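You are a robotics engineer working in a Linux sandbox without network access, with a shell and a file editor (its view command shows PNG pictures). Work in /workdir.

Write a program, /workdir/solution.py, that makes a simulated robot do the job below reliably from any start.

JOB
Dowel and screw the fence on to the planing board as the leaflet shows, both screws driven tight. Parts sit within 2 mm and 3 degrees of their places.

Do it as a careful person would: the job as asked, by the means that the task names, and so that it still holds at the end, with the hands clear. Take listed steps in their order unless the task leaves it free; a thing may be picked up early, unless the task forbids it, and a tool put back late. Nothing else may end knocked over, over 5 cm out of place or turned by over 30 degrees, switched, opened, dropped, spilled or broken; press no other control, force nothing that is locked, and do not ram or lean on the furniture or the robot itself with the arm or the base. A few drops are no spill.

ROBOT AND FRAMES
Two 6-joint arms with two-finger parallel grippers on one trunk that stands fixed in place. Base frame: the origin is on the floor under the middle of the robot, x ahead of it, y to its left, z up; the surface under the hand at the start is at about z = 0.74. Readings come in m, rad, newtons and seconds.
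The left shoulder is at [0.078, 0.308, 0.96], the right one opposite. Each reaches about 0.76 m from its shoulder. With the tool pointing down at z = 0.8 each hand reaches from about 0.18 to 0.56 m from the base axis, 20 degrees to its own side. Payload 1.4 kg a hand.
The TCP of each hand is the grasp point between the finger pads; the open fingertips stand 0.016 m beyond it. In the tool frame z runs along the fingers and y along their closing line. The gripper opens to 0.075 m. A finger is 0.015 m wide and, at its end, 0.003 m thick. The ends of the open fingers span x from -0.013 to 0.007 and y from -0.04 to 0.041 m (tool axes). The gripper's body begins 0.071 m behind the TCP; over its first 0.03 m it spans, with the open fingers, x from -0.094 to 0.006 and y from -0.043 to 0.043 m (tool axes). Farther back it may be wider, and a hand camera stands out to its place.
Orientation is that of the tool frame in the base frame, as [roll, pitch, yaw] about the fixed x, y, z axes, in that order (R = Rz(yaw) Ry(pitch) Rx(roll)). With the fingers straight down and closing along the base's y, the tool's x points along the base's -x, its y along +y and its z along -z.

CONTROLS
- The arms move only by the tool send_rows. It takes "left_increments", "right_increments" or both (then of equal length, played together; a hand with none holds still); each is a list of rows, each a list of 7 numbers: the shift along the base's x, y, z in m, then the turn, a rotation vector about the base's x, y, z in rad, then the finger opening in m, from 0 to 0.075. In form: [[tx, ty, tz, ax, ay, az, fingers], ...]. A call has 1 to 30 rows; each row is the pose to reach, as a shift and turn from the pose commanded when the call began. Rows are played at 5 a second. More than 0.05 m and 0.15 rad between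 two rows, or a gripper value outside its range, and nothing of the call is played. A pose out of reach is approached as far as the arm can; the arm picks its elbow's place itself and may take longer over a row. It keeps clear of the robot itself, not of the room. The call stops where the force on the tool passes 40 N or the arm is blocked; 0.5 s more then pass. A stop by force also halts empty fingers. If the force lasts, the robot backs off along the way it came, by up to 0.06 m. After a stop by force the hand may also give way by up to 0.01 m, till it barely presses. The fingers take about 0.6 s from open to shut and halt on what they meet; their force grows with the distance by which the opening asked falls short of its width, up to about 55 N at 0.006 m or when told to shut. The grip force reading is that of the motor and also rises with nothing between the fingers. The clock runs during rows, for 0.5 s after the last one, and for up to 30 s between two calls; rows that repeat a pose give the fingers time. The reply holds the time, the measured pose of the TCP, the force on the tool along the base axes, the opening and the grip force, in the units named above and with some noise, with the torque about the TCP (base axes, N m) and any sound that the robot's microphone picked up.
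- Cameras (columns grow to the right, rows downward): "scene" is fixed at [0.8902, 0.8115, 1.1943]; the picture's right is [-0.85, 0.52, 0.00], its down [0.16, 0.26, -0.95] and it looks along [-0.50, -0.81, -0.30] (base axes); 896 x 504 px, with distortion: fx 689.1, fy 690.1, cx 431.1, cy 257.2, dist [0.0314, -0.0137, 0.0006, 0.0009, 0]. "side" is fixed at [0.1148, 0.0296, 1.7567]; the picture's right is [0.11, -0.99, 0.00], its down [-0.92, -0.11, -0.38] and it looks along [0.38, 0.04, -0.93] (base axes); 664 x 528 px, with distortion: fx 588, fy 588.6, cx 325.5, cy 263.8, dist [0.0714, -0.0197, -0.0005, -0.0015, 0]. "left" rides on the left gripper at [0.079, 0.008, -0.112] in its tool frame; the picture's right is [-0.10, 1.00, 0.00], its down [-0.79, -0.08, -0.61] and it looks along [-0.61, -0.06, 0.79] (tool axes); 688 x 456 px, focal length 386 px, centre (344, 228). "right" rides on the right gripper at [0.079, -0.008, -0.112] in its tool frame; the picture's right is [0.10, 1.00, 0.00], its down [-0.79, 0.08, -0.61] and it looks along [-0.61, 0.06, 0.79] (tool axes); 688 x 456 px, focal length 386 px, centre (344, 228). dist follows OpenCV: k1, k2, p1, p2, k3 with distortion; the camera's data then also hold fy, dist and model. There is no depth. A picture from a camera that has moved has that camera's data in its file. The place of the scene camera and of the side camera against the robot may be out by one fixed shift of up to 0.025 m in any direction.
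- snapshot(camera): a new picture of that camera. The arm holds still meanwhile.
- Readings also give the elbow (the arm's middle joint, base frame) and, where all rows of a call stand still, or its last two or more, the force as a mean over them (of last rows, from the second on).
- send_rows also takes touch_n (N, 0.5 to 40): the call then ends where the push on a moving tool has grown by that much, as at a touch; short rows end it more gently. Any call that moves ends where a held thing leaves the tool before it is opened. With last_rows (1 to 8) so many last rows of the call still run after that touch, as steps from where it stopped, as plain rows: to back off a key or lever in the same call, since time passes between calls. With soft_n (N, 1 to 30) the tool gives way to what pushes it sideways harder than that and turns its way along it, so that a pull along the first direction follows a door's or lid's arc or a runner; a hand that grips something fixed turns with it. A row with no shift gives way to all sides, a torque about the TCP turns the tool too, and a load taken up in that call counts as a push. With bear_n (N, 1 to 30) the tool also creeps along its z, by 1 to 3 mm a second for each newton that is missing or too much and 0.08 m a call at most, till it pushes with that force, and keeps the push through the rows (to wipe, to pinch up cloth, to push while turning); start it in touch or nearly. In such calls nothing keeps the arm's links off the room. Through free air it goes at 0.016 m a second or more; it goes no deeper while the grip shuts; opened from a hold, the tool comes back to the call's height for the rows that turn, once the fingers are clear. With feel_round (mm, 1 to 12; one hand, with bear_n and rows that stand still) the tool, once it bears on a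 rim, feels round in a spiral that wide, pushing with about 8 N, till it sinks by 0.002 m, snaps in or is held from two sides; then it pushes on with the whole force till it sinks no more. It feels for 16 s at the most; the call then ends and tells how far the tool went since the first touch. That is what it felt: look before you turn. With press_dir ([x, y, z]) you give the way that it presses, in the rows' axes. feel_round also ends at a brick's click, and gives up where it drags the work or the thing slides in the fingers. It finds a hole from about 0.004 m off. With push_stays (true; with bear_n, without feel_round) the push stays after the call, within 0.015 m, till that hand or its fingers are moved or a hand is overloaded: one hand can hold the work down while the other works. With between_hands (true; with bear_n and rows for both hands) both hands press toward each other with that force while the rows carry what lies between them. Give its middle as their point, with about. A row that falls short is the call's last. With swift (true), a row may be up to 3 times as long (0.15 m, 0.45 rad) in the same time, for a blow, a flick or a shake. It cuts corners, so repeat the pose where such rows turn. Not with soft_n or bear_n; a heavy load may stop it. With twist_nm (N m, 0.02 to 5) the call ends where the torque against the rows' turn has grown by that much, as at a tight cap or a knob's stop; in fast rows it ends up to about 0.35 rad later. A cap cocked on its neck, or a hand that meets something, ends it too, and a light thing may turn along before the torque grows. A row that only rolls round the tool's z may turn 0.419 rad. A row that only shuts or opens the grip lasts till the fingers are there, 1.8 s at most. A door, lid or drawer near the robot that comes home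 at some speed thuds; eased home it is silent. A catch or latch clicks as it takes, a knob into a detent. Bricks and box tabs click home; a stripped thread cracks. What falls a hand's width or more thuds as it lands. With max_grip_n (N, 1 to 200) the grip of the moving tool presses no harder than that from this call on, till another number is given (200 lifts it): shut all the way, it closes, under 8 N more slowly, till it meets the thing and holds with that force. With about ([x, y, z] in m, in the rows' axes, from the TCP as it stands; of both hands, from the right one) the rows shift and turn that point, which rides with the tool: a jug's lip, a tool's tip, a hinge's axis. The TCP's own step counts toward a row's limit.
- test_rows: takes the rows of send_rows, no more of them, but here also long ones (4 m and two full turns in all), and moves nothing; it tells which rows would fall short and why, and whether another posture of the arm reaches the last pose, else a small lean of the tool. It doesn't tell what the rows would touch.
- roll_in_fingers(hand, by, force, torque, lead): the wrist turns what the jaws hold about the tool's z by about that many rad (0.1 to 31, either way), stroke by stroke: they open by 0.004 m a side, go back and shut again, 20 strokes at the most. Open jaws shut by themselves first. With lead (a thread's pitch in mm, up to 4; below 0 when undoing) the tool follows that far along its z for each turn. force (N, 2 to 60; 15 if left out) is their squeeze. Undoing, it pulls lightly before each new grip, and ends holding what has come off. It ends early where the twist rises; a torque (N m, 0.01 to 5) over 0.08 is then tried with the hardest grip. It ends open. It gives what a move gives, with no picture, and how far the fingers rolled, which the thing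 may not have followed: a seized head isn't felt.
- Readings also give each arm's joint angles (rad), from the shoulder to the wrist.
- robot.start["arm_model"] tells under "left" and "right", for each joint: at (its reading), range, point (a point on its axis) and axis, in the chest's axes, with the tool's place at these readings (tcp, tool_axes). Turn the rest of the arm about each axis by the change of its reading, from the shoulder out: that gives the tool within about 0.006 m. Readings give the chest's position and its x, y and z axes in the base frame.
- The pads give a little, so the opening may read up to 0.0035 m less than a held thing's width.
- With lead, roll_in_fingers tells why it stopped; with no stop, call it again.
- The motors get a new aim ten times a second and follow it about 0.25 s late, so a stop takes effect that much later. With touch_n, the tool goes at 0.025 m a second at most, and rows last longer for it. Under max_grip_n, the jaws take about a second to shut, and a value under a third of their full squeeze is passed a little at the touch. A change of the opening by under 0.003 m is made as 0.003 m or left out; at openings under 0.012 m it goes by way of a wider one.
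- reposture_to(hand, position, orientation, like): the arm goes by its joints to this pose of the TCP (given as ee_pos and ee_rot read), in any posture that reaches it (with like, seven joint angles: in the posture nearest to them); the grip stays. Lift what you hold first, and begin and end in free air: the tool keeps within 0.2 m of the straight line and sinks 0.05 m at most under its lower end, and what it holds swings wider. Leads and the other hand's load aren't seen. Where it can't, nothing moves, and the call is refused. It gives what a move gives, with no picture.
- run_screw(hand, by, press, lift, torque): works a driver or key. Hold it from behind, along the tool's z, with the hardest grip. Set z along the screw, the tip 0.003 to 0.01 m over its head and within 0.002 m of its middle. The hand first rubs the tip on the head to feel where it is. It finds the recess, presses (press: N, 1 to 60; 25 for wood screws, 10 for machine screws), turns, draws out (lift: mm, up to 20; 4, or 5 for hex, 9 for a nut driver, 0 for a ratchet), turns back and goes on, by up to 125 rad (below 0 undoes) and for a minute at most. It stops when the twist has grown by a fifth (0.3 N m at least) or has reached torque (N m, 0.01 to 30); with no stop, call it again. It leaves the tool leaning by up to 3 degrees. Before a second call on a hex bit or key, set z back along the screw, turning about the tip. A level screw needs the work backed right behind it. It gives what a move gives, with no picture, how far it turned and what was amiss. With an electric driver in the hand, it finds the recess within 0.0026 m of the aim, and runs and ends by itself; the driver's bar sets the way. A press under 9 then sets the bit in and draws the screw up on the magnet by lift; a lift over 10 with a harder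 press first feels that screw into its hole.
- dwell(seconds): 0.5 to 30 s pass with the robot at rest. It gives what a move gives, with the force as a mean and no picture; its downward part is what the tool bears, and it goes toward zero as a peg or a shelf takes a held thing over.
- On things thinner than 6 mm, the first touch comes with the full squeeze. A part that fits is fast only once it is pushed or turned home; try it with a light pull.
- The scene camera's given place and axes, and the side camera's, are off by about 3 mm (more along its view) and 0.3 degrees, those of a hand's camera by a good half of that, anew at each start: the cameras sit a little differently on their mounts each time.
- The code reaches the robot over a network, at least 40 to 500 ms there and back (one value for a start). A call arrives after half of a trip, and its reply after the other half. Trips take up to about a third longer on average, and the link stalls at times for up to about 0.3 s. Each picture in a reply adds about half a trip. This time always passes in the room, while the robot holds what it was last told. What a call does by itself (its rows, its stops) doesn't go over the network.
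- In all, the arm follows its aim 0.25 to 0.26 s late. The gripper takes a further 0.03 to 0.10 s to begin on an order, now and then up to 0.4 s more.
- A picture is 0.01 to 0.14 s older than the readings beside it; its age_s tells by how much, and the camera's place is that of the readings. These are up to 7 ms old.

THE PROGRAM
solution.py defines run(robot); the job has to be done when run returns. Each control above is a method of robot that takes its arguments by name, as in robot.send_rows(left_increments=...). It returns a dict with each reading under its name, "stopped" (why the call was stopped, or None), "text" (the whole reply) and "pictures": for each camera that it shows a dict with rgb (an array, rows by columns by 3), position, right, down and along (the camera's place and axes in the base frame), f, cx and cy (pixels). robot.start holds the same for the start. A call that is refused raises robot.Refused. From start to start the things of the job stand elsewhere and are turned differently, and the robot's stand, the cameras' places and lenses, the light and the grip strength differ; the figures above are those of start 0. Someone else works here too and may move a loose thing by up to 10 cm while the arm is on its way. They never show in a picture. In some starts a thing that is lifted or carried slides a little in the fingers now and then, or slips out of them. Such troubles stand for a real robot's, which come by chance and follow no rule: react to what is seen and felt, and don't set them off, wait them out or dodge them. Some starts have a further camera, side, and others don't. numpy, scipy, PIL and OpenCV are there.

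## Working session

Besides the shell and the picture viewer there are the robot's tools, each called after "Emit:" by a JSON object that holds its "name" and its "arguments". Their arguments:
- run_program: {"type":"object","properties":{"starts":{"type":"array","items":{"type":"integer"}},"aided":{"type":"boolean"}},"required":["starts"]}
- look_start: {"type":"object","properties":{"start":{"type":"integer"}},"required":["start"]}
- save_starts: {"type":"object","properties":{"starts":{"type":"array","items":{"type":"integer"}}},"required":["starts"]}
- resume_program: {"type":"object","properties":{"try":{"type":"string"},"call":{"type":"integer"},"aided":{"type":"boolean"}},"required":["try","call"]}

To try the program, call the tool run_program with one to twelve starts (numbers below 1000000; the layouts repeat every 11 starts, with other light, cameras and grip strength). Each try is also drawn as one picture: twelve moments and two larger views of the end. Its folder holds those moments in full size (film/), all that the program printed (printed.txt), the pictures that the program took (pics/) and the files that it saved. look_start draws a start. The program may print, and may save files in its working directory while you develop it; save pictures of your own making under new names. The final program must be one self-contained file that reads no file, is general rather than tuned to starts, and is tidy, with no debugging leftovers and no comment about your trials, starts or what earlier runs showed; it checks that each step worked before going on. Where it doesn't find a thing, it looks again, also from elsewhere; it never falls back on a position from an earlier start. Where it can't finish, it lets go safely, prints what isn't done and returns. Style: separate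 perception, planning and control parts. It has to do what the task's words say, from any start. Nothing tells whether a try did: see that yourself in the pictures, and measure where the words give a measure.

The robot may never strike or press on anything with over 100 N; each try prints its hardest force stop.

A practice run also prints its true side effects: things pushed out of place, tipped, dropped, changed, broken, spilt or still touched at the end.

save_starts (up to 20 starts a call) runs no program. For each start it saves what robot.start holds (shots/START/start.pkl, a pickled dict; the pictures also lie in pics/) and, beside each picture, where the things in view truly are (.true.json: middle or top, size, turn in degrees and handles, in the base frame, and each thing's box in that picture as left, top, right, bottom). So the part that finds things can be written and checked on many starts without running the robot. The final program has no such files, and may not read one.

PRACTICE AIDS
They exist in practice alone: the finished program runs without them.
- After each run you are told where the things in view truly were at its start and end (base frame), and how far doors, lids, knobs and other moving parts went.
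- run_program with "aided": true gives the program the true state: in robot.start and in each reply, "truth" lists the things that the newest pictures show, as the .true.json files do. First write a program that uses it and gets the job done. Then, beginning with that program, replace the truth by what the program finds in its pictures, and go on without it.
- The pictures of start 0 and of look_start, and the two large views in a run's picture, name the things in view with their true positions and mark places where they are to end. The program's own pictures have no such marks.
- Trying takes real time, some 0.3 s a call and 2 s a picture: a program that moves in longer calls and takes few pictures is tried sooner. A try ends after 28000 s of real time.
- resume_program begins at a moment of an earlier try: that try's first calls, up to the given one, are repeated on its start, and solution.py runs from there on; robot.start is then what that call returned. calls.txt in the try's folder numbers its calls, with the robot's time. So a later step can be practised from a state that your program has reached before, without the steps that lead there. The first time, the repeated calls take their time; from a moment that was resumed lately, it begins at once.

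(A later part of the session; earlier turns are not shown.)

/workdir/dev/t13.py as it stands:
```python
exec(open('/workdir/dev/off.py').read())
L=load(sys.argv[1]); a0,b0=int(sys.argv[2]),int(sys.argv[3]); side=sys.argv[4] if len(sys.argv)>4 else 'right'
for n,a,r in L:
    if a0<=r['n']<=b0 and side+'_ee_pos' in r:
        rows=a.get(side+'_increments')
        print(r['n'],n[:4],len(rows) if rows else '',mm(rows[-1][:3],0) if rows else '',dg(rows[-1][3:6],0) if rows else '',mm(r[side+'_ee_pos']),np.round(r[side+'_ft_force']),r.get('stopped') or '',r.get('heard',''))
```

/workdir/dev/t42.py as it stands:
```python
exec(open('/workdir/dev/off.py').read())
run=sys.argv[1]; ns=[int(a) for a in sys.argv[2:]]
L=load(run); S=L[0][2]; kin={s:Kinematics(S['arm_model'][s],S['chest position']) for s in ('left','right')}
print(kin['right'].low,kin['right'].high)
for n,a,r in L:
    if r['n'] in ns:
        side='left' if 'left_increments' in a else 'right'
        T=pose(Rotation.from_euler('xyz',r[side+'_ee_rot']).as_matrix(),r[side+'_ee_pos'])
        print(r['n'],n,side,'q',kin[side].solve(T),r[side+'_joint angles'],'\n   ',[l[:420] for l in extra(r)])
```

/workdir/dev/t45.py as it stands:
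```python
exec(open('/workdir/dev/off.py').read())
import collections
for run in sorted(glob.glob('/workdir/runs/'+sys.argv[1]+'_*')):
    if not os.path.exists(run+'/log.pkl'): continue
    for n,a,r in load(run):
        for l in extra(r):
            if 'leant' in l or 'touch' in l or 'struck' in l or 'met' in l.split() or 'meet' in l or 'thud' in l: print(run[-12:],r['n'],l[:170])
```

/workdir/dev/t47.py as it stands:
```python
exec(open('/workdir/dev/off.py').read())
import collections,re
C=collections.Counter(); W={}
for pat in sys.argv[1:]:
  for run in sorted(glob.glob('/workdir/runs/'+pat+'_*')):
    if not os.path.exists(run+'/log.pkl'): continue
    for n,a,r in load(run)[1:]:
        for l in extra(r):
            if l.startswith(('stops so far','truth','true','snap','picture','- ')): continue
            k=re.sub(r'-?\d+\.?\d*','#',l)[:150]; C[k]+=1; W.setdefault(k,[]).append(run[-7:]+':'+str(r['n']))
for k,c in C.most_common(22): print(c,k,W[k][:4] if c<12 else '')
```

Emit:
{"name": "run_program", "arguments": {"starts": [80,81,82,83,84,85,86,88,89,90,208]}}

```text
start 80: the program ran to its end; ended at 799 s after 543 calls; force stops 5, the hardest at 46 N; side effects: none; picture: runs/069_start80/film.png
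truly, at the start (base frame, m): rebated birch bed middle [0.495, -0.13, 0.752], turned 88.0 degrees; walnut fence middle [0.678, 0.076, 0.751], turned -175.0 degrees; wooden dowel middle [0.681, -0.075, 0.744], turned 74.0 degrees; wooden dowel middle [0.544, 0.108, 0.744], turned -156.0 degrees; wood screw middle [0.465, 0.071, 0.763], turned 10.0 degrees; wood screw middle [0.494, 0.076, 0.763], turned 10.0 degrees; walnut peg middle [0.455, 0.321, 0.765], turned 90.0 degrees; walnut peg middle [0.455, 0.289, 0.765], turned 90.0 degrees; walnut peg middle [0.455, 0.257, 0.765], turned 90.0 degrees; peg block middle [0.455, 0.273, 0.751], turned -90.0 degrees; walnut peg middle [0.455, 0.225, 0.765], turned 90.0 degrees; screw stand middle [0.45, 0.068, 0.756], turned 10.0 degrees; electric cross screwdriver middle [0.617, -0.371, 0.899], turned 0.0 degrees; way bar (green end pushed in: it drives in; red: o middle [0.617, -0.376, 0.848], slid to 0.005 (shut -0.005, open 0.005); electric cross screwdriver shaft middle [0.617, -0.37, 0.795], turned to 0.0 degrees (shut 0.0, open 360.0); tenoned rail middle [0.635, 0.297, 0.756], turned -91.0 degrees
truly, at the end (base frame, m): rebated birch bed middle [0.493, -0.126, 0.752], turned 87.0 degrees; walnut fence middle [0.514, -0.212, 0.775], turned 177.0 degrees; wooden dowel middle [0.567, -0.215, 0.763], turned 175.0 degrees; wooden dowel middle [0.462, -0.21, 0.764], turned 126.0 degrees; wood screw middle [0.495, -0.211, 0.768], turned 104.0 degrees; wood screw middle [0.534, -0.213, 0.768], turned 13.0 degrees; walnut peg middle [0.455, 0.321, 0.765], turned 90.0 degrees; walnut peg middle [0.455, 0.289, 0.765], turned 90.0 degrees; walnut peg middle [0.455, 0.257, 0.765], turned 90.0 degrees; peg block middle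 [0.455, 0.273, 0.751], turned -90.0 degrees; walnut peg middle [0.455, 0.225, 0.765], turned 90.0 degrees; electric cross screwdriver middle [0.615, -0.371, 0.899], turned 0.0 degrees; way bar (green end pushed in: it drives in; red: o middle [0.616, -0.376, 0.848], slid to 0.005 (shut -0.005, open 0.005); electric cross screwdriver shaft middle [0.617, -0.37, 0.795], turned to -5159.5 degrees (shut 0.0, open 360.0); tenoned rail middle [0.635, 0.297, 0.756], turned -91.0 degrees; screw stand middle [0.443, 0.065, 0.756], turned 8.0 degrees
truly, parts that move: way bar (green end pushed in: it drives in; red: o slides from -5 (shut) to 5 (open) mm: 5 at the start, 5 to 5 on the way, 5 at the end; electric cross screwdriver shaft turns from 0 (shut) to 360 (open) degrees: 0 at the start, -5159.5 to 0.2 on the way, -5159.5 at the end
The fence is dowelled and screwed on.

start 81: the program ran to its end; ended at 1139 s after 778 calls; force stops 7, the hardest at 43 N; side effects: planing tools power is still touched; picture: runs/069_start81/film.png
truly, at the start (base frame, m): rebated birch bed middle [0.466, -0.182, 0.752], turned 94.0 degrees; walnut fence middle [0.623, 0.063, 0.751], turned -22.0 degrees; wooden dowel middle [0.333, -0.022, 0.744], turned -166.0 degrees; wooden dowel middle [0.66, -0.018, 0.744], turned 33.0 degrees; wood screw middle [0.446, 0.055, 0.763], turned -27.0 degrees; wood screw middle [0.473, 0.042, 0.763], turned -27.0 degrees; screw stand middle [0.432, 0.062, 0.756], turned -27.0 degrees; walnut peg middle [0.405, 0.225, 0.765], turned 90.0 degrees; walnut peg middle [0.405, 0.257, 0.765], turned 90.0 degrees; walnut peg middle [0.405, 0.289, 0.765], turned 90.0 degrees; peg block middle [0.405, 0.273, 0.751], turned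 -90.0 degrees; slotted stile middle [0.525, 0.16, 0.756], turned 1.0 degrees; walnut peg middle [0.405, 0.321, 0.765], turned 90.0 degrees; tenoned rail middle [0.585, 0.228, 0.756], turned -89.0 degrees; electric cross screwdriver middle [0.567, -0.371, 0.899], turned 0.0 degrees; way bar (green end pushed in: it drives in; red: o middle [0.567, -0.376, 0.848], slid to 0.005 (shut -0.005, open 0.005)
truly, at the end (base frame, m): rebated birch bed middle [0.54, -0.138, 0.752], turned 94.0 degrees; walnut fence middle [0.571, -0.221, 0.775], turned 4.0 degrees; wooden dowel middle [0.623, -0.218, 0.763], turned 179.0 degrees; wood screw middle [0.551, -0.223, 0.768], turned -87.0 degrees; wood screw middle [0.591, -0.22, 0.768], turned 99.0 degrees; electric cross screwdriver middle [0.572, -0.399, 1.13], turned 6.0 degrees; way bar (green end pushed in: it drives in; red: o middle [0.56, -0.401, 1.081], slid to 0.005 (shut -0.005, open 0.005); electric cross screwdriver shaft middle [0.546, -0.393, 1.03], turned to -5119.8 degrees (shut 0.0, open 360.0); cross screwdriver middle [0.651, -0.37, 0.841], turned 0.0 degrees; peg block middle [0.405, 0.273, 0.751], turned -90.0 degrees; walnut peg middle [0.405, 0.225, 0.765], turned 90.0 degrees; tool block middle [0.61, -0.37, 0.775], turned 0.0 degrees; tenoned rail middle [0.585, 0.297, 0.756], turned -91.0 degrees; slotted stile middle [0.525, 0.16, 0.756], turned 1.0 degrees; tenoned rail middle [0.585, 0.228, 0.756], turned -89.0 degrees; slotted stile middle [0.63, 0.505, 0.756], turned -90.0 degrees
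truly, parts that move: way bar (green end pushed in: it drives in; red: o slides from -5 (shut) to 5 (open) mm: 5 at the start, 5 to 5 on the way, 5 at the end; electric cross screwdriver shaft turns from 0 (shut) to 360 (open) degrees: 0 at the start, -5120.8 to 0.1 on the way, -5119.8 at the end
Trouble: the right arm's move was cut short (stopped in row 18 (right hand): the arm was blocked; the commanded pose is now the measured one).
Trouble: the right arm's move was cut short (stopped in row 7 (right hand): the arm was blocked; the commanded pose is now the measured one).
Trouble: a pose is out of the right arm's reach.
Trouble: a pose is out of the right arm's reach.
Trouble: a pose is out of the right arm's reach.
Trouble: a pose is out of the right arm's reach.
Not done: putting the driver away, clearing the hands.

start 82: the program ran to its end; ended at 841 s after 611 calls; force stops 6, the hardest at 44 N; side effects: none; picture: runs/069_start82/film.png
truly, at the start (base frame, m): rebated birch bed middle [0.433, -0.188, 0.752], turned 91.0 degrees; walnut fence middle [0.661, 0.059, 0.751], turned -10.0 degrees; wooden dowel middle [0.575, -0.013, 0.744], turned 151.0 degrees; wooden dowel middle [0.646, 0.117, 0.744], turned 131.0 degrees; wood screw middle [0.483, 0.035, 0.763], turned 3.0 degrees; wood screw middle [0.513, 0.036, 0.763], turned 3.0 degrees; walnut peg middle [0.405, 0.225, 0.765], turned 90.0 degrees; screw stand middle [0.468, 0.033, 0.756], turned 3.0 degrees; walnut peg middle [0.405, 0.257, 0.765], turned 90.0 degrees; walnut peg middle [0.405, 0.289, 0.765], turned 90.0 degrees; peg block middle [0.405, 0.273, 0.751], turned -90.0 degrees; slotted stile middle [0.525, 0.16, 0.756], turned 1.0 degrees; walnut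 peg middle [0.405, 0.321, 0.765], turned 90.0 degrees; tenoned rail middle [0.585, 0.228, 0.756], turned -89.0 degrees; electric cross screwdriver middle [0.567, -0.371, 0.899], turned 0.0 degrees; way bar (green end pushed in: it drives in; red: o middle [0.567, -0.376, 0.848], slid to 0.005 (shut -0.005, open 0.005)
truly, at the end (base frame, m): rebated birch bed middle [0.434, -0.187, 0.752], turned 91.0 degrees; walnut fence middle [0.461, -0.271, 0.775], turned 1.0 degrees; wooden dowel middle [0.408, -0.272, 0.763], turned -86.0 degrees; wooden dowel middle [0.514, -0.27, 0.763], turned -176.0 degrees; wood screw middle [0.441, -0.272, 0.768], turned 145.0 degrees; wood screw middle [0.481, -0.271, 0.768], turned -141.0 degrees; walnut peg middle [0.405, 0.321, 0.765], turned 90.0 degrees; walnut peg middle [0.405, 0.289, 0.765], turned 90.0 degrees; electric cross screwdriver middle [0.567, -0.371, 0.899], turned 13.0 degrees; walnut peg middle [0.405, 0.257, 0.765], turned 90.0 degrees; peg block middle [0.405, 0.273, 0.751], turned -90.0 degrees; walnut peg middle [0.405, 0.225, 0.765], turned 90.0 degrees; way bar (green end pushed in: it drives in; red: o middle [0.568, -0.376, 0.848], slid to 0.005 (shut -0.005, open 0.005); electric cross screwdriver shaft middle [0.567, -0.37, 0.795], turned to -5623.7 degrees (shut 0.0, open 360.0); cross screwdriver middle [0.651, -0.37, 0.841], turned 0.0 degrees; tool block middle [0.61, -0.37, 0.775], turned 0.0 degrees
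truly, parts that move: way bar (green end pushed in: it drives in; red: o slides from -5 (shut) to 5 (open) mm: 5 at the start, 5 to 5 on the way, 5 at the end; electric cross screwdriver shaft turns from 0 (shut) to 360 (open) degrees: 0 at the start, -5623.7 to 0.7 on the way, -5623.7 at the end
The fence is dowelled and screwed on.

start 83: the program ran to its end; ended at 1009 s after 669 calls; force stops 6, the hardest at 43 N; side effects: none; picture: runs/069_start83/film.png
truly, at the start (base frame, m): rebated birch bed middle [0.45, 0.013, 0.752], turned 84.0 degrees; walnut fence middle [0.648, 0.022, 0.751], turned -89.0 degrees; wooden dowel middle [0.591, 0.223, 0.744], turned 53.0 degrees; wooden dowel middle [0.599, 0.06, 0.744], turned -106.0 degrees; wood screw middle [0.457, 0.198, 0.763], turned 5.0 degrees; wood screw middle [0.487, 0.2, 0.763], turned 5.0 degrees; screw stand middle [0.442, 0.196, 0.756], turned 5.0 degrees; walnut peg middle [0.405, 0.375, 0.765], turned 90.0 degrees; walnut peg middle [0.405, 0.407, 0.765], turned 90.0 degrees; walnut peg middle [0.405, 0.439, 0.765], turned 90.0 degrees; peg block middle [0.405, 0.423, 0.751], turned -90.0 degrees; slotted stile middle [0.525, 0.31, 0.756], turned 1.0 degrees; walnut peg middle [0.405, 0.471, 0.765], turned 90.0 degrees; electric cross screwdriver middle [0.567, -0.221, 0.899], turned 0.0 degrees; way bar (green end pushed in: it drives in; red: o middle [0.567, -0.226, 0.848], slid to 0.005 (shut -0.005, open 0.005); tenoned rail middle [0.585, 0.378, 0.756], turned -89.0 degrees
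truly, at the end (base frame, m): rebated birch bed middle [0.449, 0.014, 0.752], turned 84.0 degrees; walnut fence middle [0.464, -0.073, 0.775], turned -6.0 degrees; wooden dowel middle [0.412, -0.067, 0.763], turned 150.0 degrees; wooden dowel middle [0.517, -0.079, 0.763], turned -166.0 degrees; wood screw middle [0.444, -0.071, 0.768], turned 38.0 degrees; wood screw middle [0.484, -0.075, 0.768], turned -131.0 degrees; peg block middle [0.405, 0.423, 0.751], turned -90.0 degrees; electric cross screwdriver middle [0.564, -0.222, 0.899], turned 1.0 degrees; screw stand middle [0.438, 0.193, 0.756], turned 3.0 degrees; slotted stile middle [0.525, 0.31, 0.756], turned 1.0 degrees; way bar (green end pushed in: it drives in; red: o middle [0.565, -0.227, 0.848], slid to 0.005 (shut -0.005, open 0.005); electric cross screwdriver shaft middle [0.566, -0.221, 0.795], turned to -5459.9 degrees (shut 0.0, open 360.0); tenoned rail middle [0.585, 0.378, 0.756], turned -89.0 degrees; tenoned rail middle [0.585, 0.447, 0.756], turned -91.0 degrees; cross screwdriver middle [0.65, -0.221, 0.841], turned 0.0 degrees; tool block middle [0.609, -0.22, 0.775], turned 0.0 degrees
truly, parts that move: way bar (green end pushed in: it drives in; red: o slides from -5 (shut) to 5 (open) mm: 5 at the start, 5 to 5 on the way, 5 at the end; electric cross screwdriver shaft turns from 0 (shut) to 360 (open) degrees: 0 at the start, -5460.3 to 0.4 on the way, -5459.9 at the end
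The fence is dowelled and screwed on.

start 84: the program ran to its end; ended at 829 s after 587 calls; force stops 5, the hardest at 45 N; side effects: none; picture: runs/069_start84/film.png
truly, at the start (base frame, m): rebated birch bed middle [0.49, -0.086, 0.752], turned 94.0 degrees; walnut fence middle [0.657, 0.101, 0.751], turned 6.0 degrees; wooden dowel middle [0.501, 0.151, 0.744], turned 77.0 degrees; wooden dowel middle [0.645, -0.072, 0.744], turned 63.0 degrees; wood screw middle [0.501, 0.085, 0.763], turned 2.0 degrees; wood screw middle [0.531, 0.086, 0.763], turned 2.0 degrees; walnut peg middle [0.455, 0.275, 0.765], turned 90.0 degrees; screw stand middle [0.486, 0.084, 0.756], turned 2.0 degrees; walnut peg middle [0.455, 0.307, 0.765], turned 90.0 degrees; walnut peg middle [0.455, 0.339, 0.765], turned 90.0 degrees; peg block middle [0.455, 0.323, 0.751], turned -90.0 degrees; walnut peg middle [0.455, 0.371, 0.765], turned 90.0 degrees; slotted stile middle [0.575, 0.21, 0.756], turned 1.0 degrees; electric cross screwdriver middle [0.617, -0.321, 0.899], turned 0.0 degrees; way bar (green end pushed in: it drives in; red: o middle [0.617, -0.326, 0.848], slid to 0.005 (shut -0.005, open 0.005); electric cross screwdriver shaft middle [0.617, -0.32, 0.795], turned to 0.0 degrees (shut 0.0, open 360.0)
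truly, at the end (base frame, m): rebated birch bed middle [0.489, -0.084, 0.752], turned 94.0 degrees; walnut fence middle [0.52, -0.168, 0.775], turned 4.0 degrees; wooden dowel middle [0.467, -0.171, 0.764], turned 115.0 degrees; wooden dowel middle [0.573, -0.164, 0.763], turned 114.0 degrees; wood screw middle [0.5, -0.169, 0.768], turned 79.0 degrees; wood screw middle [0.54, -0.166, 0.768], turned -8.0 degrees; walnut peg middle [0.455, 0.307, 0.765], turned 90.0 degrees; peg block middle [0.455, 0.323, 0.751], turned -90.0 degrees; walnut peg middle [0.455, 0.275, 0.765], turned 90.0 degrees; electric cross screwdriver middle [0.615, -0.322, 0.899], turned 12.0 degrees; way bar (green end pushed in: it drives in; red: o middle [0.617, -0.326, 0.848], slid to 0.005 (shut -0.005, open 0.005); electric cross screwdriver shaft middle [0.617, -0.32, 0.795], turned to -5200.9 degrees (shut 0.0, open 360.0); slotted stile middle [0.575, 0.21, 0.756], turned 1.0 degrees; tenoned rail middle [0.635, 0.347, 0.756], turned -91.0 degrees; tenoned rail middle [0.635, 0.278, 0.756], turned -89.0 degrees; tool block middle [0.66, -0.32, 0.775], turned 0.0 degrees
truly, parts that move: way bar (green end pushed in: it drives in; red: o slides from -5 (shut) to 5 (open) mm: 5 at the start, 5 to 5 on the way, 5 at the end; electric cross screwdriver shaft turns from 0 (shut) to 360 (open) degrees: 0 at the start, -5201.1 to 0 on the way, -5200.9 at the end
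The fence is dowelled and screwed on.

start 85: the program ran to its end; ended at 1111 s after 652 calls; force stops 5, the hardest at 42 N; side effects: none; picture: runs/069_start85/film.png
truly, at the start (base frame, m): rebated birch bed middle [0.46, -0.13, 0.752], turned 89.0 degrees; walnut fence middle [0.635, 0.088, 0.751], turned 180.0 degrees; wooden dowel middle [0.496, 0.128, 0.744], turned 168.0 degrees; wooden dowel middle [0.673, 0.026, 0.744], turned -153.0 degrees; wood screw middle [0.473, 0.036, 0.763], turned 2.0 degrees; wood screw middle [0.503, 0.037, 0.763], turned 2.0 degrees; walnut peg middle [0.405, 0.275, 0.765], turned 90.0 degrees; walnut peg middle [0.405, 0.307, 0.765], turned 90.0 degrees; screw stand middle [0.458, 0.035, 0.756], turned 2.0 degrees; walnut peg middle [0.405, 0.339, 0.765], turned 90.0 degrees; peg block middle [0.405, 0.323, 0.751], turned -90.0 degrees; slotted stile middle [0.525, 0.21, 0.756], turned 1.0 degrees; walnut peg middle [0.405, 0.371, 0.765], turned 90.0 degrees; electric cross screwdriver middle [0.567, -0.321, 0.899], turned 0.0 degrees; way bar (green end pushed in: it drives in; red: o middle [0.567, -0.325, 0.848], slid to 0.005 (shut -0.005, open 0.005); tenoned rail middle [0.585, 0.278, 0.756], turned -89.0 degrees
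truly, at the end (base frame, m): rebated birch bed middle [0.459, -0.128, 0.752], turned 89.0 degrees; walnut fence middle [0.482, -0.214, 0.775], turned 179.0 degrees; wooden dowel middle [0.429, -0.212, 0.764], turned 106.0 degrees; wooden dowel middle [0.535, -0.215, 0.763], turned 91.0 degrees; wood screw middle [0.462, -0.213, 0.768], turned -33.0 degrees; wood screw middle [0.502, -0.214, 0.768], turned -86.0 degrees; peg block middle [0.405, 0.323, 0.751], turned -90.0 degrees; electric cross screwdriver middle [0.566, -0.318, 0.899], turned 0.0 degrees; way bar (green end pushed in: it drives in; red: o middle [0.567, -0.324, 0.849], slid to 0.005 (shut -0.005, open 0.005); electric cross screwdriver shaft middle [0.567, -0.319, 0.795], turned to -5301.8 degrees (shut 0.0, open 360.0); slotted stile middle [0.525, 0.21, 0.756], turned 1.0 degrees; tenoned rail middle [0.585, 0.347, 0.756], turned -91.0 degrees; cross screwdriver middle [0.651, -0.32, 0.841], turned 0.0 degrees; tenoned rail middle [0.585, 0.278, 0.756], turned -89.0 degrees; tool block middle [0.61, -0.32, 0.775], turned 0.0 degrees; slotted stile middle [0.63, 0.555, 0.756], turned -90.0 degrees
truly, parts that move: way bar (green end pushed in: it drives in; red: o slides from -5 (shut) to 5 (open) mm: 5 at the start, 5 to 5 on the way, 5 at the end; electric cross screwdriver shaft turns from 0 (shut) to 360 (open) degrees: 0 at the start, -5302.1 to 0.5 on the way, -5301.8 at the end
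Trouble: the right arm's move was cut short (stopped in row 7 (right hand): the held thing left the tool; the commanded pose is now the measured one).
Trouble: the right arm's move was cut short (stopped in row 5 (right hand): the held thing left the tool; the commanded pose is now the measured one).
Trouble: the driver sticks in its block.
The fence is dowelled and screwed on.

start 86: the program ran to its end; ended at 975 s after 602 calls; force stops 5, the hardest at 46 N; side effects: none; picture: runs/069_start86/film.png
truly, at the start (base frame, m): rebated birch bed middle [0.443, -0.07, 0.752], turned 85.0 degrees; walnut fence middle [0.773, 0.116, 0.751], turned -38.0 degrees; wooden dowel middle [0.624, -0.034, 0.744], turned 15.0 degrees; wooden dowel middle [0.558, 0.175, 0.744], turned -10.0 degrees; wood screw middle [0.481, 0.126, 0.763], turned 8.0 degrees; wood screw middle [0.511, 0.131, 0.763], turned 8.0 degrees; electric cross screwdriver middle [0.567, -0.271, 0.899], turned 0.0 degrees; walnut peg middle [0.405, 0.421, 0.765], turned 90.0 degrees; walnut peg middle [0.405, 0.389, 0.765], turned 90.0 degrees; way bar (green end pushed in: it drives in; red: o middle [0.567, -0.276, 0.848], slid to 0.005 (shut -0.005, open 0.005); walnut peg middle [0.405, 0.357, 0.765], turned 90.0 degrees; peg block middle [0.405, 0.373, 0.751], turned -90.0 degrees; walnut peg middle [0.405, 0.325, 0.765], turned 90.0 degrees; electric cross screwdriver shaft middle [0.567, -0.27, 0.795], turned to 0.0 degrees (shut 0.0, open 360.0); cross screwdriver middle [0.651, -0.27, 0.841], turned 0.0 degrees; tool block middle [0.61, -0.27, 0.775], turned 0.0 degrees
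truly, at the end (base frame, m): rebated birch bed middle [0.444, -0.071, 0.752], turned 86.0 degrees; walnut fence middle [0.463, -0.157, 0.775], turned -4.0 degrees; wooden dowel middle [0.516, -0.161, 0.763], turned 155.0 degrees; wooden dowel middle [0.41, -0.154, 0.764], turned -147.0 degrees; wood screw middle [0.443, -0.156, 0.768], turned -6.0 degrees; wood screw middle [0.483, -0.159, 0.768], turned -84.0 degrees; walnut peg middle [0.405, 0.389, 0.765], turned 90.0 degrees; walnut peg middle [0.405, 0.357, 0.765], turned 90.0 degrees; walnut peg middle [0.405, 0.421, 0.765], turned 90.0 degrees; walnut peg middle [0.405, 0.325, 0.765], turned 90.0 degrees; peg block middle [0.405, 0.373, 0.751], turned -90.0 degrees; electric cross screwdriver middle [0.566, -0.27, 0.899], turned 1.0 degrees; way bar (green end pushed in: it drives in; red: o middle [0.566, -0.275, 0.848], slid to 0.005 (shut -0.005, open 0.005); electric cross screwdriver shaft middle [0.567, -0.27, 0.795], turned to -5314.9 degrees (shut 0.0, open 360.0); slotted stile middle [0.525, 0.26, 0.756], turned 1.0 degrees; tenoned rail middle [0.585, 0.397, 0.756], turned -91.0 degrees
truly, parts that move: way bar (green end pushed in: it drives in; red: o slides from -5 (shut) to 5 (open) mm: 5 at the start, 5 to 5 on the way, 5 at the end; electric cross screwdriver shaft turns from 0 (shut) to 360 (open) degrees: 0 at the start, -5315.2 to 0 on the way, -5314.9 at the end
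The fence is dowelled and screwed on.

start 88: the program ran to its end; ended at 1025 s after 643 calls; force stops 5, the hardest at 46 N; side effects: none; picture: runs/069_start88/film.png
truly, at the start (base frame, m): rebated birch bed middle [0.449, -0.182, 0.752], turned 95.0 degrees; walnut fence middle [0.638, 0.02, 0.751], turned -179.0 degrees; wooden dowel middle [0.609, -0.084, 0.744], turned 139.0 degrees; wooden dowel middle [0.605, 0.083, 0.744], turned 42.0 degrees; wood screw middle [0.443, 0.083, 0.763], turned 11.0 degrees; wood screw middle [0.473, 0.088, 0.763], turned 11.0 degrees; walnut peg middle [0.405, 0.321, 0.765], turned 90.0 degrees; walnut peg middle [0.405, 0.289, 0.765], turned 90.0 degrees; walnut peg middle [0.405, 0.257, 0.765], turned 90.0 degrees; peg block middle [0.405, 0.273, 0.751], turned -90.0 degrees; electric cross screwdriver middle [0.567, -0.371, 0.899], turned 0.0 degrees; walnut peg middle [0.405, 0.225, 0.765], turned 90.0 degrees; way bar (green end pushed in: it drives in; red: o middle [0.567, -0.376, 0.848], slid to 0.005 (shut -0.005, open 0.005); electric cross screwdriver shaft middle [0.567, -0.37, 0.795], turned to 0.0 degrees (shut 0.0, open 360.0); screw stand middle [0.429, 0.079, 0.756], turned 11.0 degrees; cross screwdriver middle [0.651, -0.37, 0.841], turned 0.0 degrees
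truly, at the end (base frame, m): rebated birch bed middle [0.448, -0.18, 0.752], turned 95.0 degrees; walnut fence middle [0.48, -0.263, 0.775], turned -175.0 degrees; wooden dowel middle [0.533, -0.259, 0.763], turned 90.0 degrees; wooden dowel middle [0.427, -0.267, 0.763], turned 94.0 degrees; wood screw middle [0.46, -0.265, 0.768], turned 87.0 degrees; wood screw middle [0.5, -0.261, 0.768], turned -29.0 degrees; walnut peg middle [0.405, 0.321, 0.765], turned 90.0 degrees; walnut peg middle [0.405, 0.289, 0.765], turned 90.0 degrees; walnut peg middle [0.405, 0.257, 0.765], turned 90.0 degrees; electric cross screwdriver middle [0.565, -0.369, 0.899], turned 12.0 degrees; peg block middle [0.405, 0.273, 0.751], turned -90.0 degrees; walnut peg middle [0.405, 0.225, 0.765], turned 90.0 degrees; way bar (green end pushed in: it drives in; red: o middle [0.567, -0.374, 0.849], slid to 0.005 (shut -0.005, open 0.005); electric cross screwdriver shaft middle [0.567, -0.37, 0.795], turned to -5250.8 degrees (shut 0.0, open 360.0); cross screwdriver middle [0.651, -0.37, 0.841], turned 0.0 degrees; tenoned rail middle [0.585, 0.297, 0.756], turned -91.0 degrees
truly, parts that move: way bar (green end pushed in: it drives in; red: o slides from -5 (shut) to 5 (open) mm: 5 at the start, 5 to 5 on the way, 5 at the end; electric cross screwdriver shaft turns from 0 (shut) to 360 (open) degrees: 0 at the start, -5251.1 to 0 on the way, -5250.8 at the end
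The fence is dowelled and screwed on.

start 89: the program ran to its end; ended at 931 s after 603 calls; force stops 7, the hardest at 49 N; side effects: none; picture: runs/069_start89/film.png
truly, at the start (base frame, m): rebated birch bed middle [0.47, -0.165, 0.752], turned 90.0 degrees; walnut fence middle [0.652, 0.048, 0.751], turned 56.0 degrees; wooden dowel middle [0.593, -0.059, 0.744], turned -145.0 degrees; wooden dowel middle [0.509, -0.008, 0.744], turned 62.0 degrees; wood screw middle [0.503, 0.072, 0.763], turned -13.0 degrees; wood screw middle [0.532, 0.065, 0.763], turned -13.0 degrees; electric cross screwdriver middle [0.567, -0.371, 0.899], turned 0.0 degrees; walnut peg middle [0.405, 0.321, 0.765], turned 90.0 degrees; walnut peg middle [0.405, 0.289, 0.765], turned 90.0 degrees; way bar (green end pushed in: it drives in; red: o middle [0.567, -0.376, 0.848], slid to 0.005 (shut -0.005, open 0.005); walnut peg middle [0.405, 0.257, 0.765], turned 90.0 degrees; peg block middle [0.405, 0.273, 0.751], turned -90.0 degrees; electric cross screwdriver shaft middle [0.567, -0.37, 0.795], turned to 0.0 degrees (shut 0.0, open 360.0); walnut peg middle [0.405, 0.225, 0.765], turned 90.0 degrees; cross screwdriver middle [0.651, -0.37, 0.841], turned 0.0 degrees; tool block middle [0.61, -0.37, 0.775], turned 0.0 degrees
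truly, at the end (base frame, m): rebated birch bed middle [0.469, -0.163, 0.752], turned 90.0 degrees; walnut fence middle [0.494, -0.248, 0.775], turned 0.0 degrees; wooden dowel middle [0.547, -0.248, 0.764], turned 50.0 degrees; wooden dowel middle [0.441, -0.249, 0.763], turned 97.0 degrees; wood screw middle [0.474, -0.249, 0.768], turned -5.0 degrees; wood screw middle [0.514, -0.248, 0.768], turned 50.0 degrees; walnut peg middle [0.405, 0.321, 0.765], turned 90.0 degrees; walnut peg middle [0.405, 0.289, 0.765], turned 90.0 degrees; electric cross screwdriver middle [0.566, -0.368, 0.899], turned 1.0 degrees; walnut peg middle [0.405, 0.257, 0.765], turned 90.0 degrees; peg block middle [0.405, 0.273, 0.751], turned -90.0 degrees; walnut peg middle [0.405, 0.225, 0.765], turned 90.0 degrees; way bar (green end pushed in: it drives in; red: o middle [0.566, -0.374, 0.849], slid to 0.005 (shut -0.005, open 0.005); electric cross screwdriver shaft middle [0.567, -0.37, 0.795], turned to -5208.7 degrees (shut 0.0, open 360.0); cross screwdriver middle [0.651, -0.37, 0.841], turned 0.0 degrees; tool block middle [0.61, -0.37, 0.775], turned 0.0 degrees
truly, parts that move: way bar (green end pushed in: it drives in; red: o slides from -5 (shut) to 5 (open) mm: 5 at the start, 5 to 5 on the way, 5 at the end; electric cross screwdriver shaft turns from 0 (shut) to 360 (open) degrees: 0 at the start, -5208.9 to 0 on the way, -5208.7 at the end
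The fence is dowelled and screwed on.

start 90: the program ran to its end; ended at 1137 s after 615 calls; force stops 5, the hardest at 45 N; side effects: none; picture: runs/069_start90/film.png
truly, at the start (base frame, m): rebated birch bed middle [0.498, -0.112, 0.752], turned 92.0 degrees; walnut fence middle [0.658, -0.045, 0.751], turned -97.0 degrees; wooden dowel middle [0.386, 0.113, 0.744], turned -49.0 degrees; wooden dowel middle [0.625, 0.141, 0.744], turned 142.0 degrees; wood screw middle [0.504, 0.104, 0.763], turned 8.0 degrees; wood screw middle [0.533, 0.108, 0.763], turned 8.0 degrees; walnut peg middle [0.455, 0.371, 0.765], turned 90.0 degrees; walnut peg middle [0.455, 0.339, 0.765], turned 90.0 degrees; walnut peg middle [0.455, 0.307, 0.765], turned 90.0 degrees; peg block middle [0.455, 0.323, 0.751], turned -90.0 degrees; walnut peg middle [0.455, 0.275, 0.765], turned 90.0 degrees; screw stand middle [0.489, 0.102, 0.756], turned 8.0 degrees; electric cross screwdriver middle [0.617, -0.321, 0.899], turned 0.0 degrees; way bar (green end pushed in: it drives in; red: o middle [0.617, -0.325, 0.848], slid to 0.005 (shut -0.005, open 0.005); electric cross screwdriver shaft middle [0.617, -0.32, 0.795], turned to 0.0 degrees (shut 0.0, open 360.0); tenoned rail middle [0.635, 0.347, 0.756], turned -91.0 degrees
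truly, at the end (base frame, m): rebated birch bed middle [0.498, -0.111, 0.752], turned 92.0 degrees; walnut fence middle [0.526, -0.195, 0.775], turned -178.0 degrees; wooden dowel middle [0.473, -0.197, 0.764], turned 128.0 degrees; wooden dowel middle [0.579, -0.193, 0.763], turned -167.0 degrees; wood screw middle [0.506, -0.196, 0.768], turned -64.0 degrees; wood screw middle [0.546, -0.194, 0.768], turned -1.0 degrees; walnut peg middle [0.455, 0.371, 0.765], turned 90.0 degrees; walnut peg middle [0.455, 0.339, 0.765], turned 90.0 degrees; walnut peg middle [0.455, 0.307, 0.765], turned 90.0 degrees; peg block middle [0.455, 0.323, 0.751], turned -90.0 degrees; walnut peg middle [0.455, 0.275, 0.765], turned 90.0 degrees; electric cross screwdriver middle [0.616, -0.32, 0.899], turned 0.0 degrees; way bar (green end pushed in: it drives in; red: o middle [0.617, -0.325, 0.848], slid to 0.005 (shut -0.005, open 0.005); electric cross screwdriver shaft middle [0.617, -0.32, 0.795], turned to -5305.3 degrees (shut 0.0, open 360.0); slotted stile middle [0.575, 0.21, 0.756], turned 1.0 degrees; screw stand middle [0.485, 0.1, 0.756], turned 7.0 degrees
truly, parts that move: way bar (green end pushed in: it drives in; red: o slides from -5 (shut) to 5 (open) mm: 5 at the start, 5 to 5 on the way, 5 at the end; electric cross screwdriver shaft turns from 0 (shut) to 360 (open) degrees: 0 at the start, -5305.4 to 0 on the way, -5305.3 at the end
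The fence is dowelled and screwed on.

start 208: the program ran to its end; ended at 927 s after 635 calls; force stops 5, the hardest at 45 N; side effects: none; picture: runs/069_start208/film.png
truly, at the start (base frame, m): rebated birch bed middle [0.461, -0.191, 0.752], turned 79.0 degrees; walnut fence middle [0.579, 0.031, 0.751], turned 169.0 degrees; wooden dowel middle [0.607, -0.219, 0.744], turned -20.0 degrees; wooden dowel middle [0.719, -0.066, 0.744], turned 171.0 degrees; wood screw middle [0.441, 0.018, 0.763], turned 1.0 degrees; wood screw middle [0.471, 0.019, 0.763], turned 1.0 degrees; walnut peg middle [0.405, 0.271, 0.765], turned 90.0 degrees; walnut peg middle [0.405, 0.239, 0.765], turned 90.0 degrees; walnut peg middle [0.405, 0.207, 0.765], turned 90.0 degrees; peg block middle [0.405, 0.223, 0.751], turned -90.0 degrees; walnut peg middle [0.405, 0.175, 0.765], turned 90.0 degrees; electric cross screwdriver middle [0.567, -0.421, 0.899], turned 0.0 degrees; way bar (green end pushed in: it drives in; red: o middle [0.567, -0.426, 0.848], slid to 0.005 (shut -0.005, open 0.005); electric cross screwdriver shaft middle [0.567, -0.42, 0.795], turned to 0.0 degrees (shut 0.0, open 360.0); screw stand middle [0.426, 0.017, 0.756], turned 2.0 degrees; tenoned rail middle [0.585, 0.247, 0.756], turned -91.0 degrees
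truly, at the end (base frame, m): rebated birch bed middle [0.46, -0.189, 0.752], turned 79.0 degrees; walnut fence middle [0.468, -0.277, 0.775], turned 169.0 degrees; wooden dowel middle [0.416, -0.267, 0.763], turned 118.0 degrees; wooden dowel middle [0.52, -0.287, 0.764], turned -152.0 degrees; wood screw middle [0.449, -0.273, 0.768], turned 30.0 degrees; wood screw middle [0.488, -0.281, 0.768], turned 38.0 degrees; walnut peg middle [0.405, 0.271, 0.765], turned 90.0 degrees; electric cross screwdriver middle [0.57, -0.418, 0.899], turned 2.0 degrees; walnut peg middle [0.405, 0.239, 0.765], turned 90.0 degrees; way bar (green end pushed in: it drives in; red: o middle [0.569, -0.424, 0.849], slid to 0.005 (shut -0.005, open 0.005); walnut peg middle [0.405, 0.207, 0.765], turned 90.0 degrees; peg block middle [0.405, 0.223, 0.751], turned -90.0 degrees; electric cross screwdriver shaft middle [0.568, -0.42, 0.795], turned to -5208.9 degrees (shut 0.0, open 360.0); walnut peg middle [0.405, 0.175, 0.765], turned 90.0 degrees; cross screwdriver middle [0.651, -0.42, 0.841], turned 0.0 degrees; tool block middle [0.61, -0.42, 0.775], turned 0.0 degrees
truly, parts that move: way bar (green end pushed in: it drives in; red: o slides from -5 (shut) to 5 (open) mm: 5 at the start, 5 to 5 on the way, 5 at the end; electric cross screwdriver shaft turns from 0 (shut) to 360 (open) degrees: 0 at the start, -5209.4 to 0 on the way, -5208.9 at the end
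The fence is dowelled and screwed on.
```

```bash
cd /workdir; W=230 dev/n runs/069_start81 | grep -v -e " bed [0-9]" | awk '$1>=560' | grep -v -e outlook -e shaft -e "on bit" | head -50; python3 dev/t45.py 069; python3 dev/t47.py 069
```

```text
 [1.2 1.6 1.2]]
560 sink 3.2 [0.8 2.3 4.2]
573 sink -4.4 [2.4 1.1 -2]
580 aim [-6.1 6]
583 sink 2.4 [0.1 2.7 2.3]
593 sink -5.0 [2.3 -0.5 -2.1]
606 sink -5.4 [2.8 0.6 -2.1]
614 sink 3.0 [1.9 0.3 3.8]
657 heard click
661 driven 1 2.4 [-0.2 -1.4 -2.3 -2.8 -1.8 -0.7 -0.2]
663 CHECKPOINT screw1
663 clock 878.6
672 aim [0 2.1]
699 aim [-3.7 1.6]
742 heard click
745 driven 1 -1.5 [-0.3 -1.4 -2.2 -1.7 -1.6 -1.1 -0.6 -0.3]
746 CHECKPOINT screw2
746 clock 1006.1
765 TROUBLE the right arm's move was cut short (stopped in row 18 (right hand): the arm was blocked; the commanded pose is now the measured one) play:1805 < line:1855 < settle:1870 < _hover:2612 < _carry:2623
767 anchor False [-5.3 0.2 -21.9]
769 TROUBLE the right arm's move was cut short (stopped in row 7 (right hand): the arm was blocked; the commanded pose is now the measured one) play:1805 < follow:1846 < _travel:2004 < park:2012 < look_at:2016
771 anchor False [-4.3 -0.6 -18.7]
772 TROUBLE a pose is out of the right arm's reach play:1804 < follow:1846 < _travel:2004 < park:2012 < look_at:2016
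773 anchor False [-4.5 -0.5 -16.7]
774 TROUBLE a pose is out of the right arm's reach play:1804 < follow:1846 < _travel:2004 < park:2012 < withdraw:2203
775 anchor False [-4.7 0.4 -16.3]
776 TROUBLE a pose is out of the right arm's reach play:1804 < follow:1846 < _travel:2004 < park:2012 < withdraw:2203
777 anchor False [-4.2 0.1 -20]
778 TROUBLE a pose is out of the right arm's reach play:1804 < follow:1846 < _travel:2004 < park:2012 < withdraw:2203
850 taken 
61 stopped in row # (right hand): the force on the tool passed its limit at # N (the readings are from after the stop); the commanded pose is now the mea 
22 heard: click 
6 stopped in row # (right hand): the arm was blocked (hand on something outside); the commanded pose is now the measured one ['tart208:400', 'start83:228', 'start84:219', 'start86:307']
4 right hand out of reach, approached as far as the arm can: row # (row #: joint # at its end (# is at the shoulder); short by # m and # rad) ['start81:772', 'start81:774', 'start81:776', 'start81:778']
2 stopped in row # (right hand): the arm was blocked; the commanded pose is now the measured one ['start81:765', 'start81:769']
2 stopped in row # (right hand): the held thing left the tool; the commanded pose is now the measured one ['start85:279', 'start85:297']
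```

```bash
cd /workdir; W=230 dev/n runs/069_start85 | grep -v -e " bed [0-9]" | grep -a -B4 -A3 TROUBLE | cut -c1-250
```

```text
257 take left height 2.8 width 39.6
264 put 2.2
273 fence right 0.0 92 97 [-1.2 -0.4 0]
277 take right height 0.0 width 39.6
279 TROUBLE the right arm's move was cut short (stopped in row 7 (right hand): the held thing left the tool; the commanded pose is now the measured one) play:1805 < follow:1846 < _travel:2004 < move:1998 < _seat:2480
281 anchor False [0.5 0.1 0.6]
293 fence right 0.0 84 92 [0.1 1.2 1.1]
296 take right height 0.0 width 39.6
297 TROUBLE the right arm's move was cut short (stopped in row 5 (right hand): the held thing left the tool; the commanded pose is now the measured one) play:1805 < line:1855 < lift:1950 < take:2149 < _take:2429
299 anchor False [0.7 0.4 -0.1]
311 fence right 0.0 78 88 [-1.1 -2.6 0.9]
315 take right height 0.0 width 39.6
--
598 driven 1 1.4 [0.1 -0.7 -2.4 -2.1 -1.4 -1.2 -0.8 -0.4 -0.3]
600 CHECKPOINT screw2
600 clock 1027.6
607 in hand [5.9 0.9 -4.4] [-0.8 0.9 145.4]
617 TROUBLE the driver sticks in its block put_away:2808 < persist:2830
618 short lift 45.0 -10.1 [0.02 1.16 0.46 -0.41 -0.09 0.01]
632 in hand [-5.9 0.1 0.3] [-0.2 -0 150.2]
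```

```bash
cd /workdir; python3 dev/t13.py runs/069_start81 738 778 | cut -c1-170; python3 dev/t42.py runs/069_start81 745 746 748 752 760 764 765 766 769 772 | cut -c1-260 | grep -v "stops so far"
```

```text
738 send 3 [0. 0. 0.] [0. 0. 0.] [ 565.7 -222.4  929.3] [-4. -0. 15.]  
739 send 1 [ 1.  0. -0.] [ 0. -0.  2.] [ 565.9 -222.4  929.2] [-3.  1. 15.]  
740 send 3 [0. 0. 0.] [0. 0. 0.] [ 564.4 -223.2  929.2] [ 3. -2. 18.]  
741 send 1 [ 2. -0.  0.] [ 0. -0.  2.] [ 565.  -222.9  929.5] [ 2. -2. 18.]  
742 send 3 [0. 0. 0.] [0. 0. 0.] [ 563.8 -222.9  929.2] [ 1. -3. 17.]  click
743 send 1 [2. 0. 0.] [ 0. -0.  2.] [ 564.6 -222.8  928.9] [-6.  2. 14.]  
744 send 6 [26. 13. 46.] [ 6. -9.  0.] [ 577.8 -222.2  931.4] [-11.   2.   7.]  
746 send 12 [21. 16. 49.] [ 7. -6. -1.] [ 592.9 -221.2  937.3] [-1. -0. -2.]  
748 send 30 [ 15. -68. 166.] [-10.  -8. -39.] [ 616.3 -287.1 1084.7] [ 1.  0. -4.]  
749 send 12 [-30. -83. -79.] [ 21.  -2. -45.] [ 607.4 -369.4 1075. ] [ 0. -0. -3.]  
751 send 30 [13.  1. 30.] [0. 9. 3.] [ 607.4 -369.5 1074.8] [ 0.  0. -3.]  
752 send 30 [13.  1. 31.] [0. 9. 3.] [ 607.9 -369.6 1075.6] [ 1. -1. -2.]  
753 send 30 [ -7.  -1. -23.] [ 0. -4.  1.] [ 607.8 -370.5 1072.6] [ 1.  1. -2.]  
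754 send 30 [-13.  -2. -40.] [ 0. -9.  0.] [ 607.8 -370.6 1072.6] [ 1.  1. -2.]  
755 send 17 [ -7.  -1. -21.] [ 0. -4.  0.] [ 607.8 -370.7 1072.6] [ 1.  0. -3.]  
756 send 30 [15. -1. 46.] [ 1.  7. -0.] [ 607.8 -370.8 1072.6] [ 1.  1. -2.]  
757 send 30 [15. -1. 47.] [ 1.  8. -0.] [ 610.9 -376.9 1075.9] [ 2.  0. -3.]  
758 send 30 [ -9.   0. -20.] [-0. -5.  0.] [ 610.9 -377.8 1080.5] [ 2. -0. -3.]  
759 send 30 [-16.   1. -40.] [-0. -9.  0.] [ 610.9 -377.8 1080.8] [ 0. -1. -4.]  
760 send 16 [ -8.   0. -20.] [-0. -4.  0.] [ 610.9 -377.8 1081. ] [ 2.  0. -2.]  
761 send 30 [16. -4. 43.] [ 1.  7. -0.] [ 611.  -377.8 1081.3] [ 0.  0. -2.]  
762 send 30 [17. -4. 45.] [ 1.  8. -0.] [ 612.4 -384.4 1085.1] [ 0. -0. -2.]  
763 send 30 [ -7.   2. -18.] [-0. -3.  0.] [ 613.3 -384.4 1089.2] [ 0.  0. -3.]  
764 send 30 [-17.   4. -45.] [-1. -8.  0.] [ 613.2 -384.5 1089.4] [ 1.  0. -3.]  
765 send 18 [ -9.   2. -25.] [-1. -4.  0.] [ 607.3 -384.  1073.4] [-0.  0. -3.] stopped in row 18 (right hand): the arm was blocked; the commanded pose is now the measure
766 send 12 [-0.  2.  7.] [ 0. -0.  0.] [ 607.9 -382.5 1074.3] [-0.  0. -3.]  
767 repo    [ 608.2 -381.7 1073.9] [ 0.  0. -3.]  
768 send 30 [-69. -13.  32.] [ -3. -10.  -4.] [ 587.6 -392.6 1101.8] [ 1. -1. -2.]  
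769 send 7 [-121.   13.  -69.] [-3. -9. -4.] [ 582.4 -392.  1087.9] [ 1.  0. -3.] stopped in row 7 (right hand): the arm was blocked; the commanded pose is now the measur
770 send 10 [-1.  2.  5.] [ 1. -0.  0.] [ 581.5 -390.5 1087. ] [ 2. -1. -2.]  
771 repo    [ 582.4 -390.4 1087.7] [ 0. -1. -2.]  
772 send 30 [-118.   -1.  -10.] [ -5. -18.  -6.] [ 579.6 -394.  1102.2] [-2.  1. -8.]  
773 repo    [ 580.3 -393.9 1105.8] [ 2. -1. -2.]  
774 send 30 [-152.    7.  -54.] [ -6. -18.  -6.] [ 577.3 -397.1 1113.2] [ 1.  0. -3.]  
775 repo    [ 577.7 -396.2 1117.7] [ 2. -0. -2.]  
776 send 30 [-158.   13.  -73.] [ -5. -17.  -6.] [ 575.8 -397.4 1121.7] [ 0.  0. -2.]  
777 repo    [ 576.5 -396.8 1122.6] [ 0. -0. -3.]  
778 send 30 [-135.    8.  -60.] [ -4. -15.  -6.] [ 573.3 -399.1 1128.6] [-2.  1. -7.]  
[-2.5831 -1.5359  0.0349 -1.5359 -1.5359 -2.0595] [3.0194 2.0595 3.0543 1.5359 1.5359 2.0595]Traceback (most recent call last):
  File "/workdir/dev/t42.py", line 8, in <module>
    T=pose(Rotation.from_euler('xyz',r[side+'_ee_rot']).as_matrix(),r[side+'_ee_pos'])
                                     ~^^^^^^^^^^^^^^^^
KeyError: 'right_ee_rot'
```

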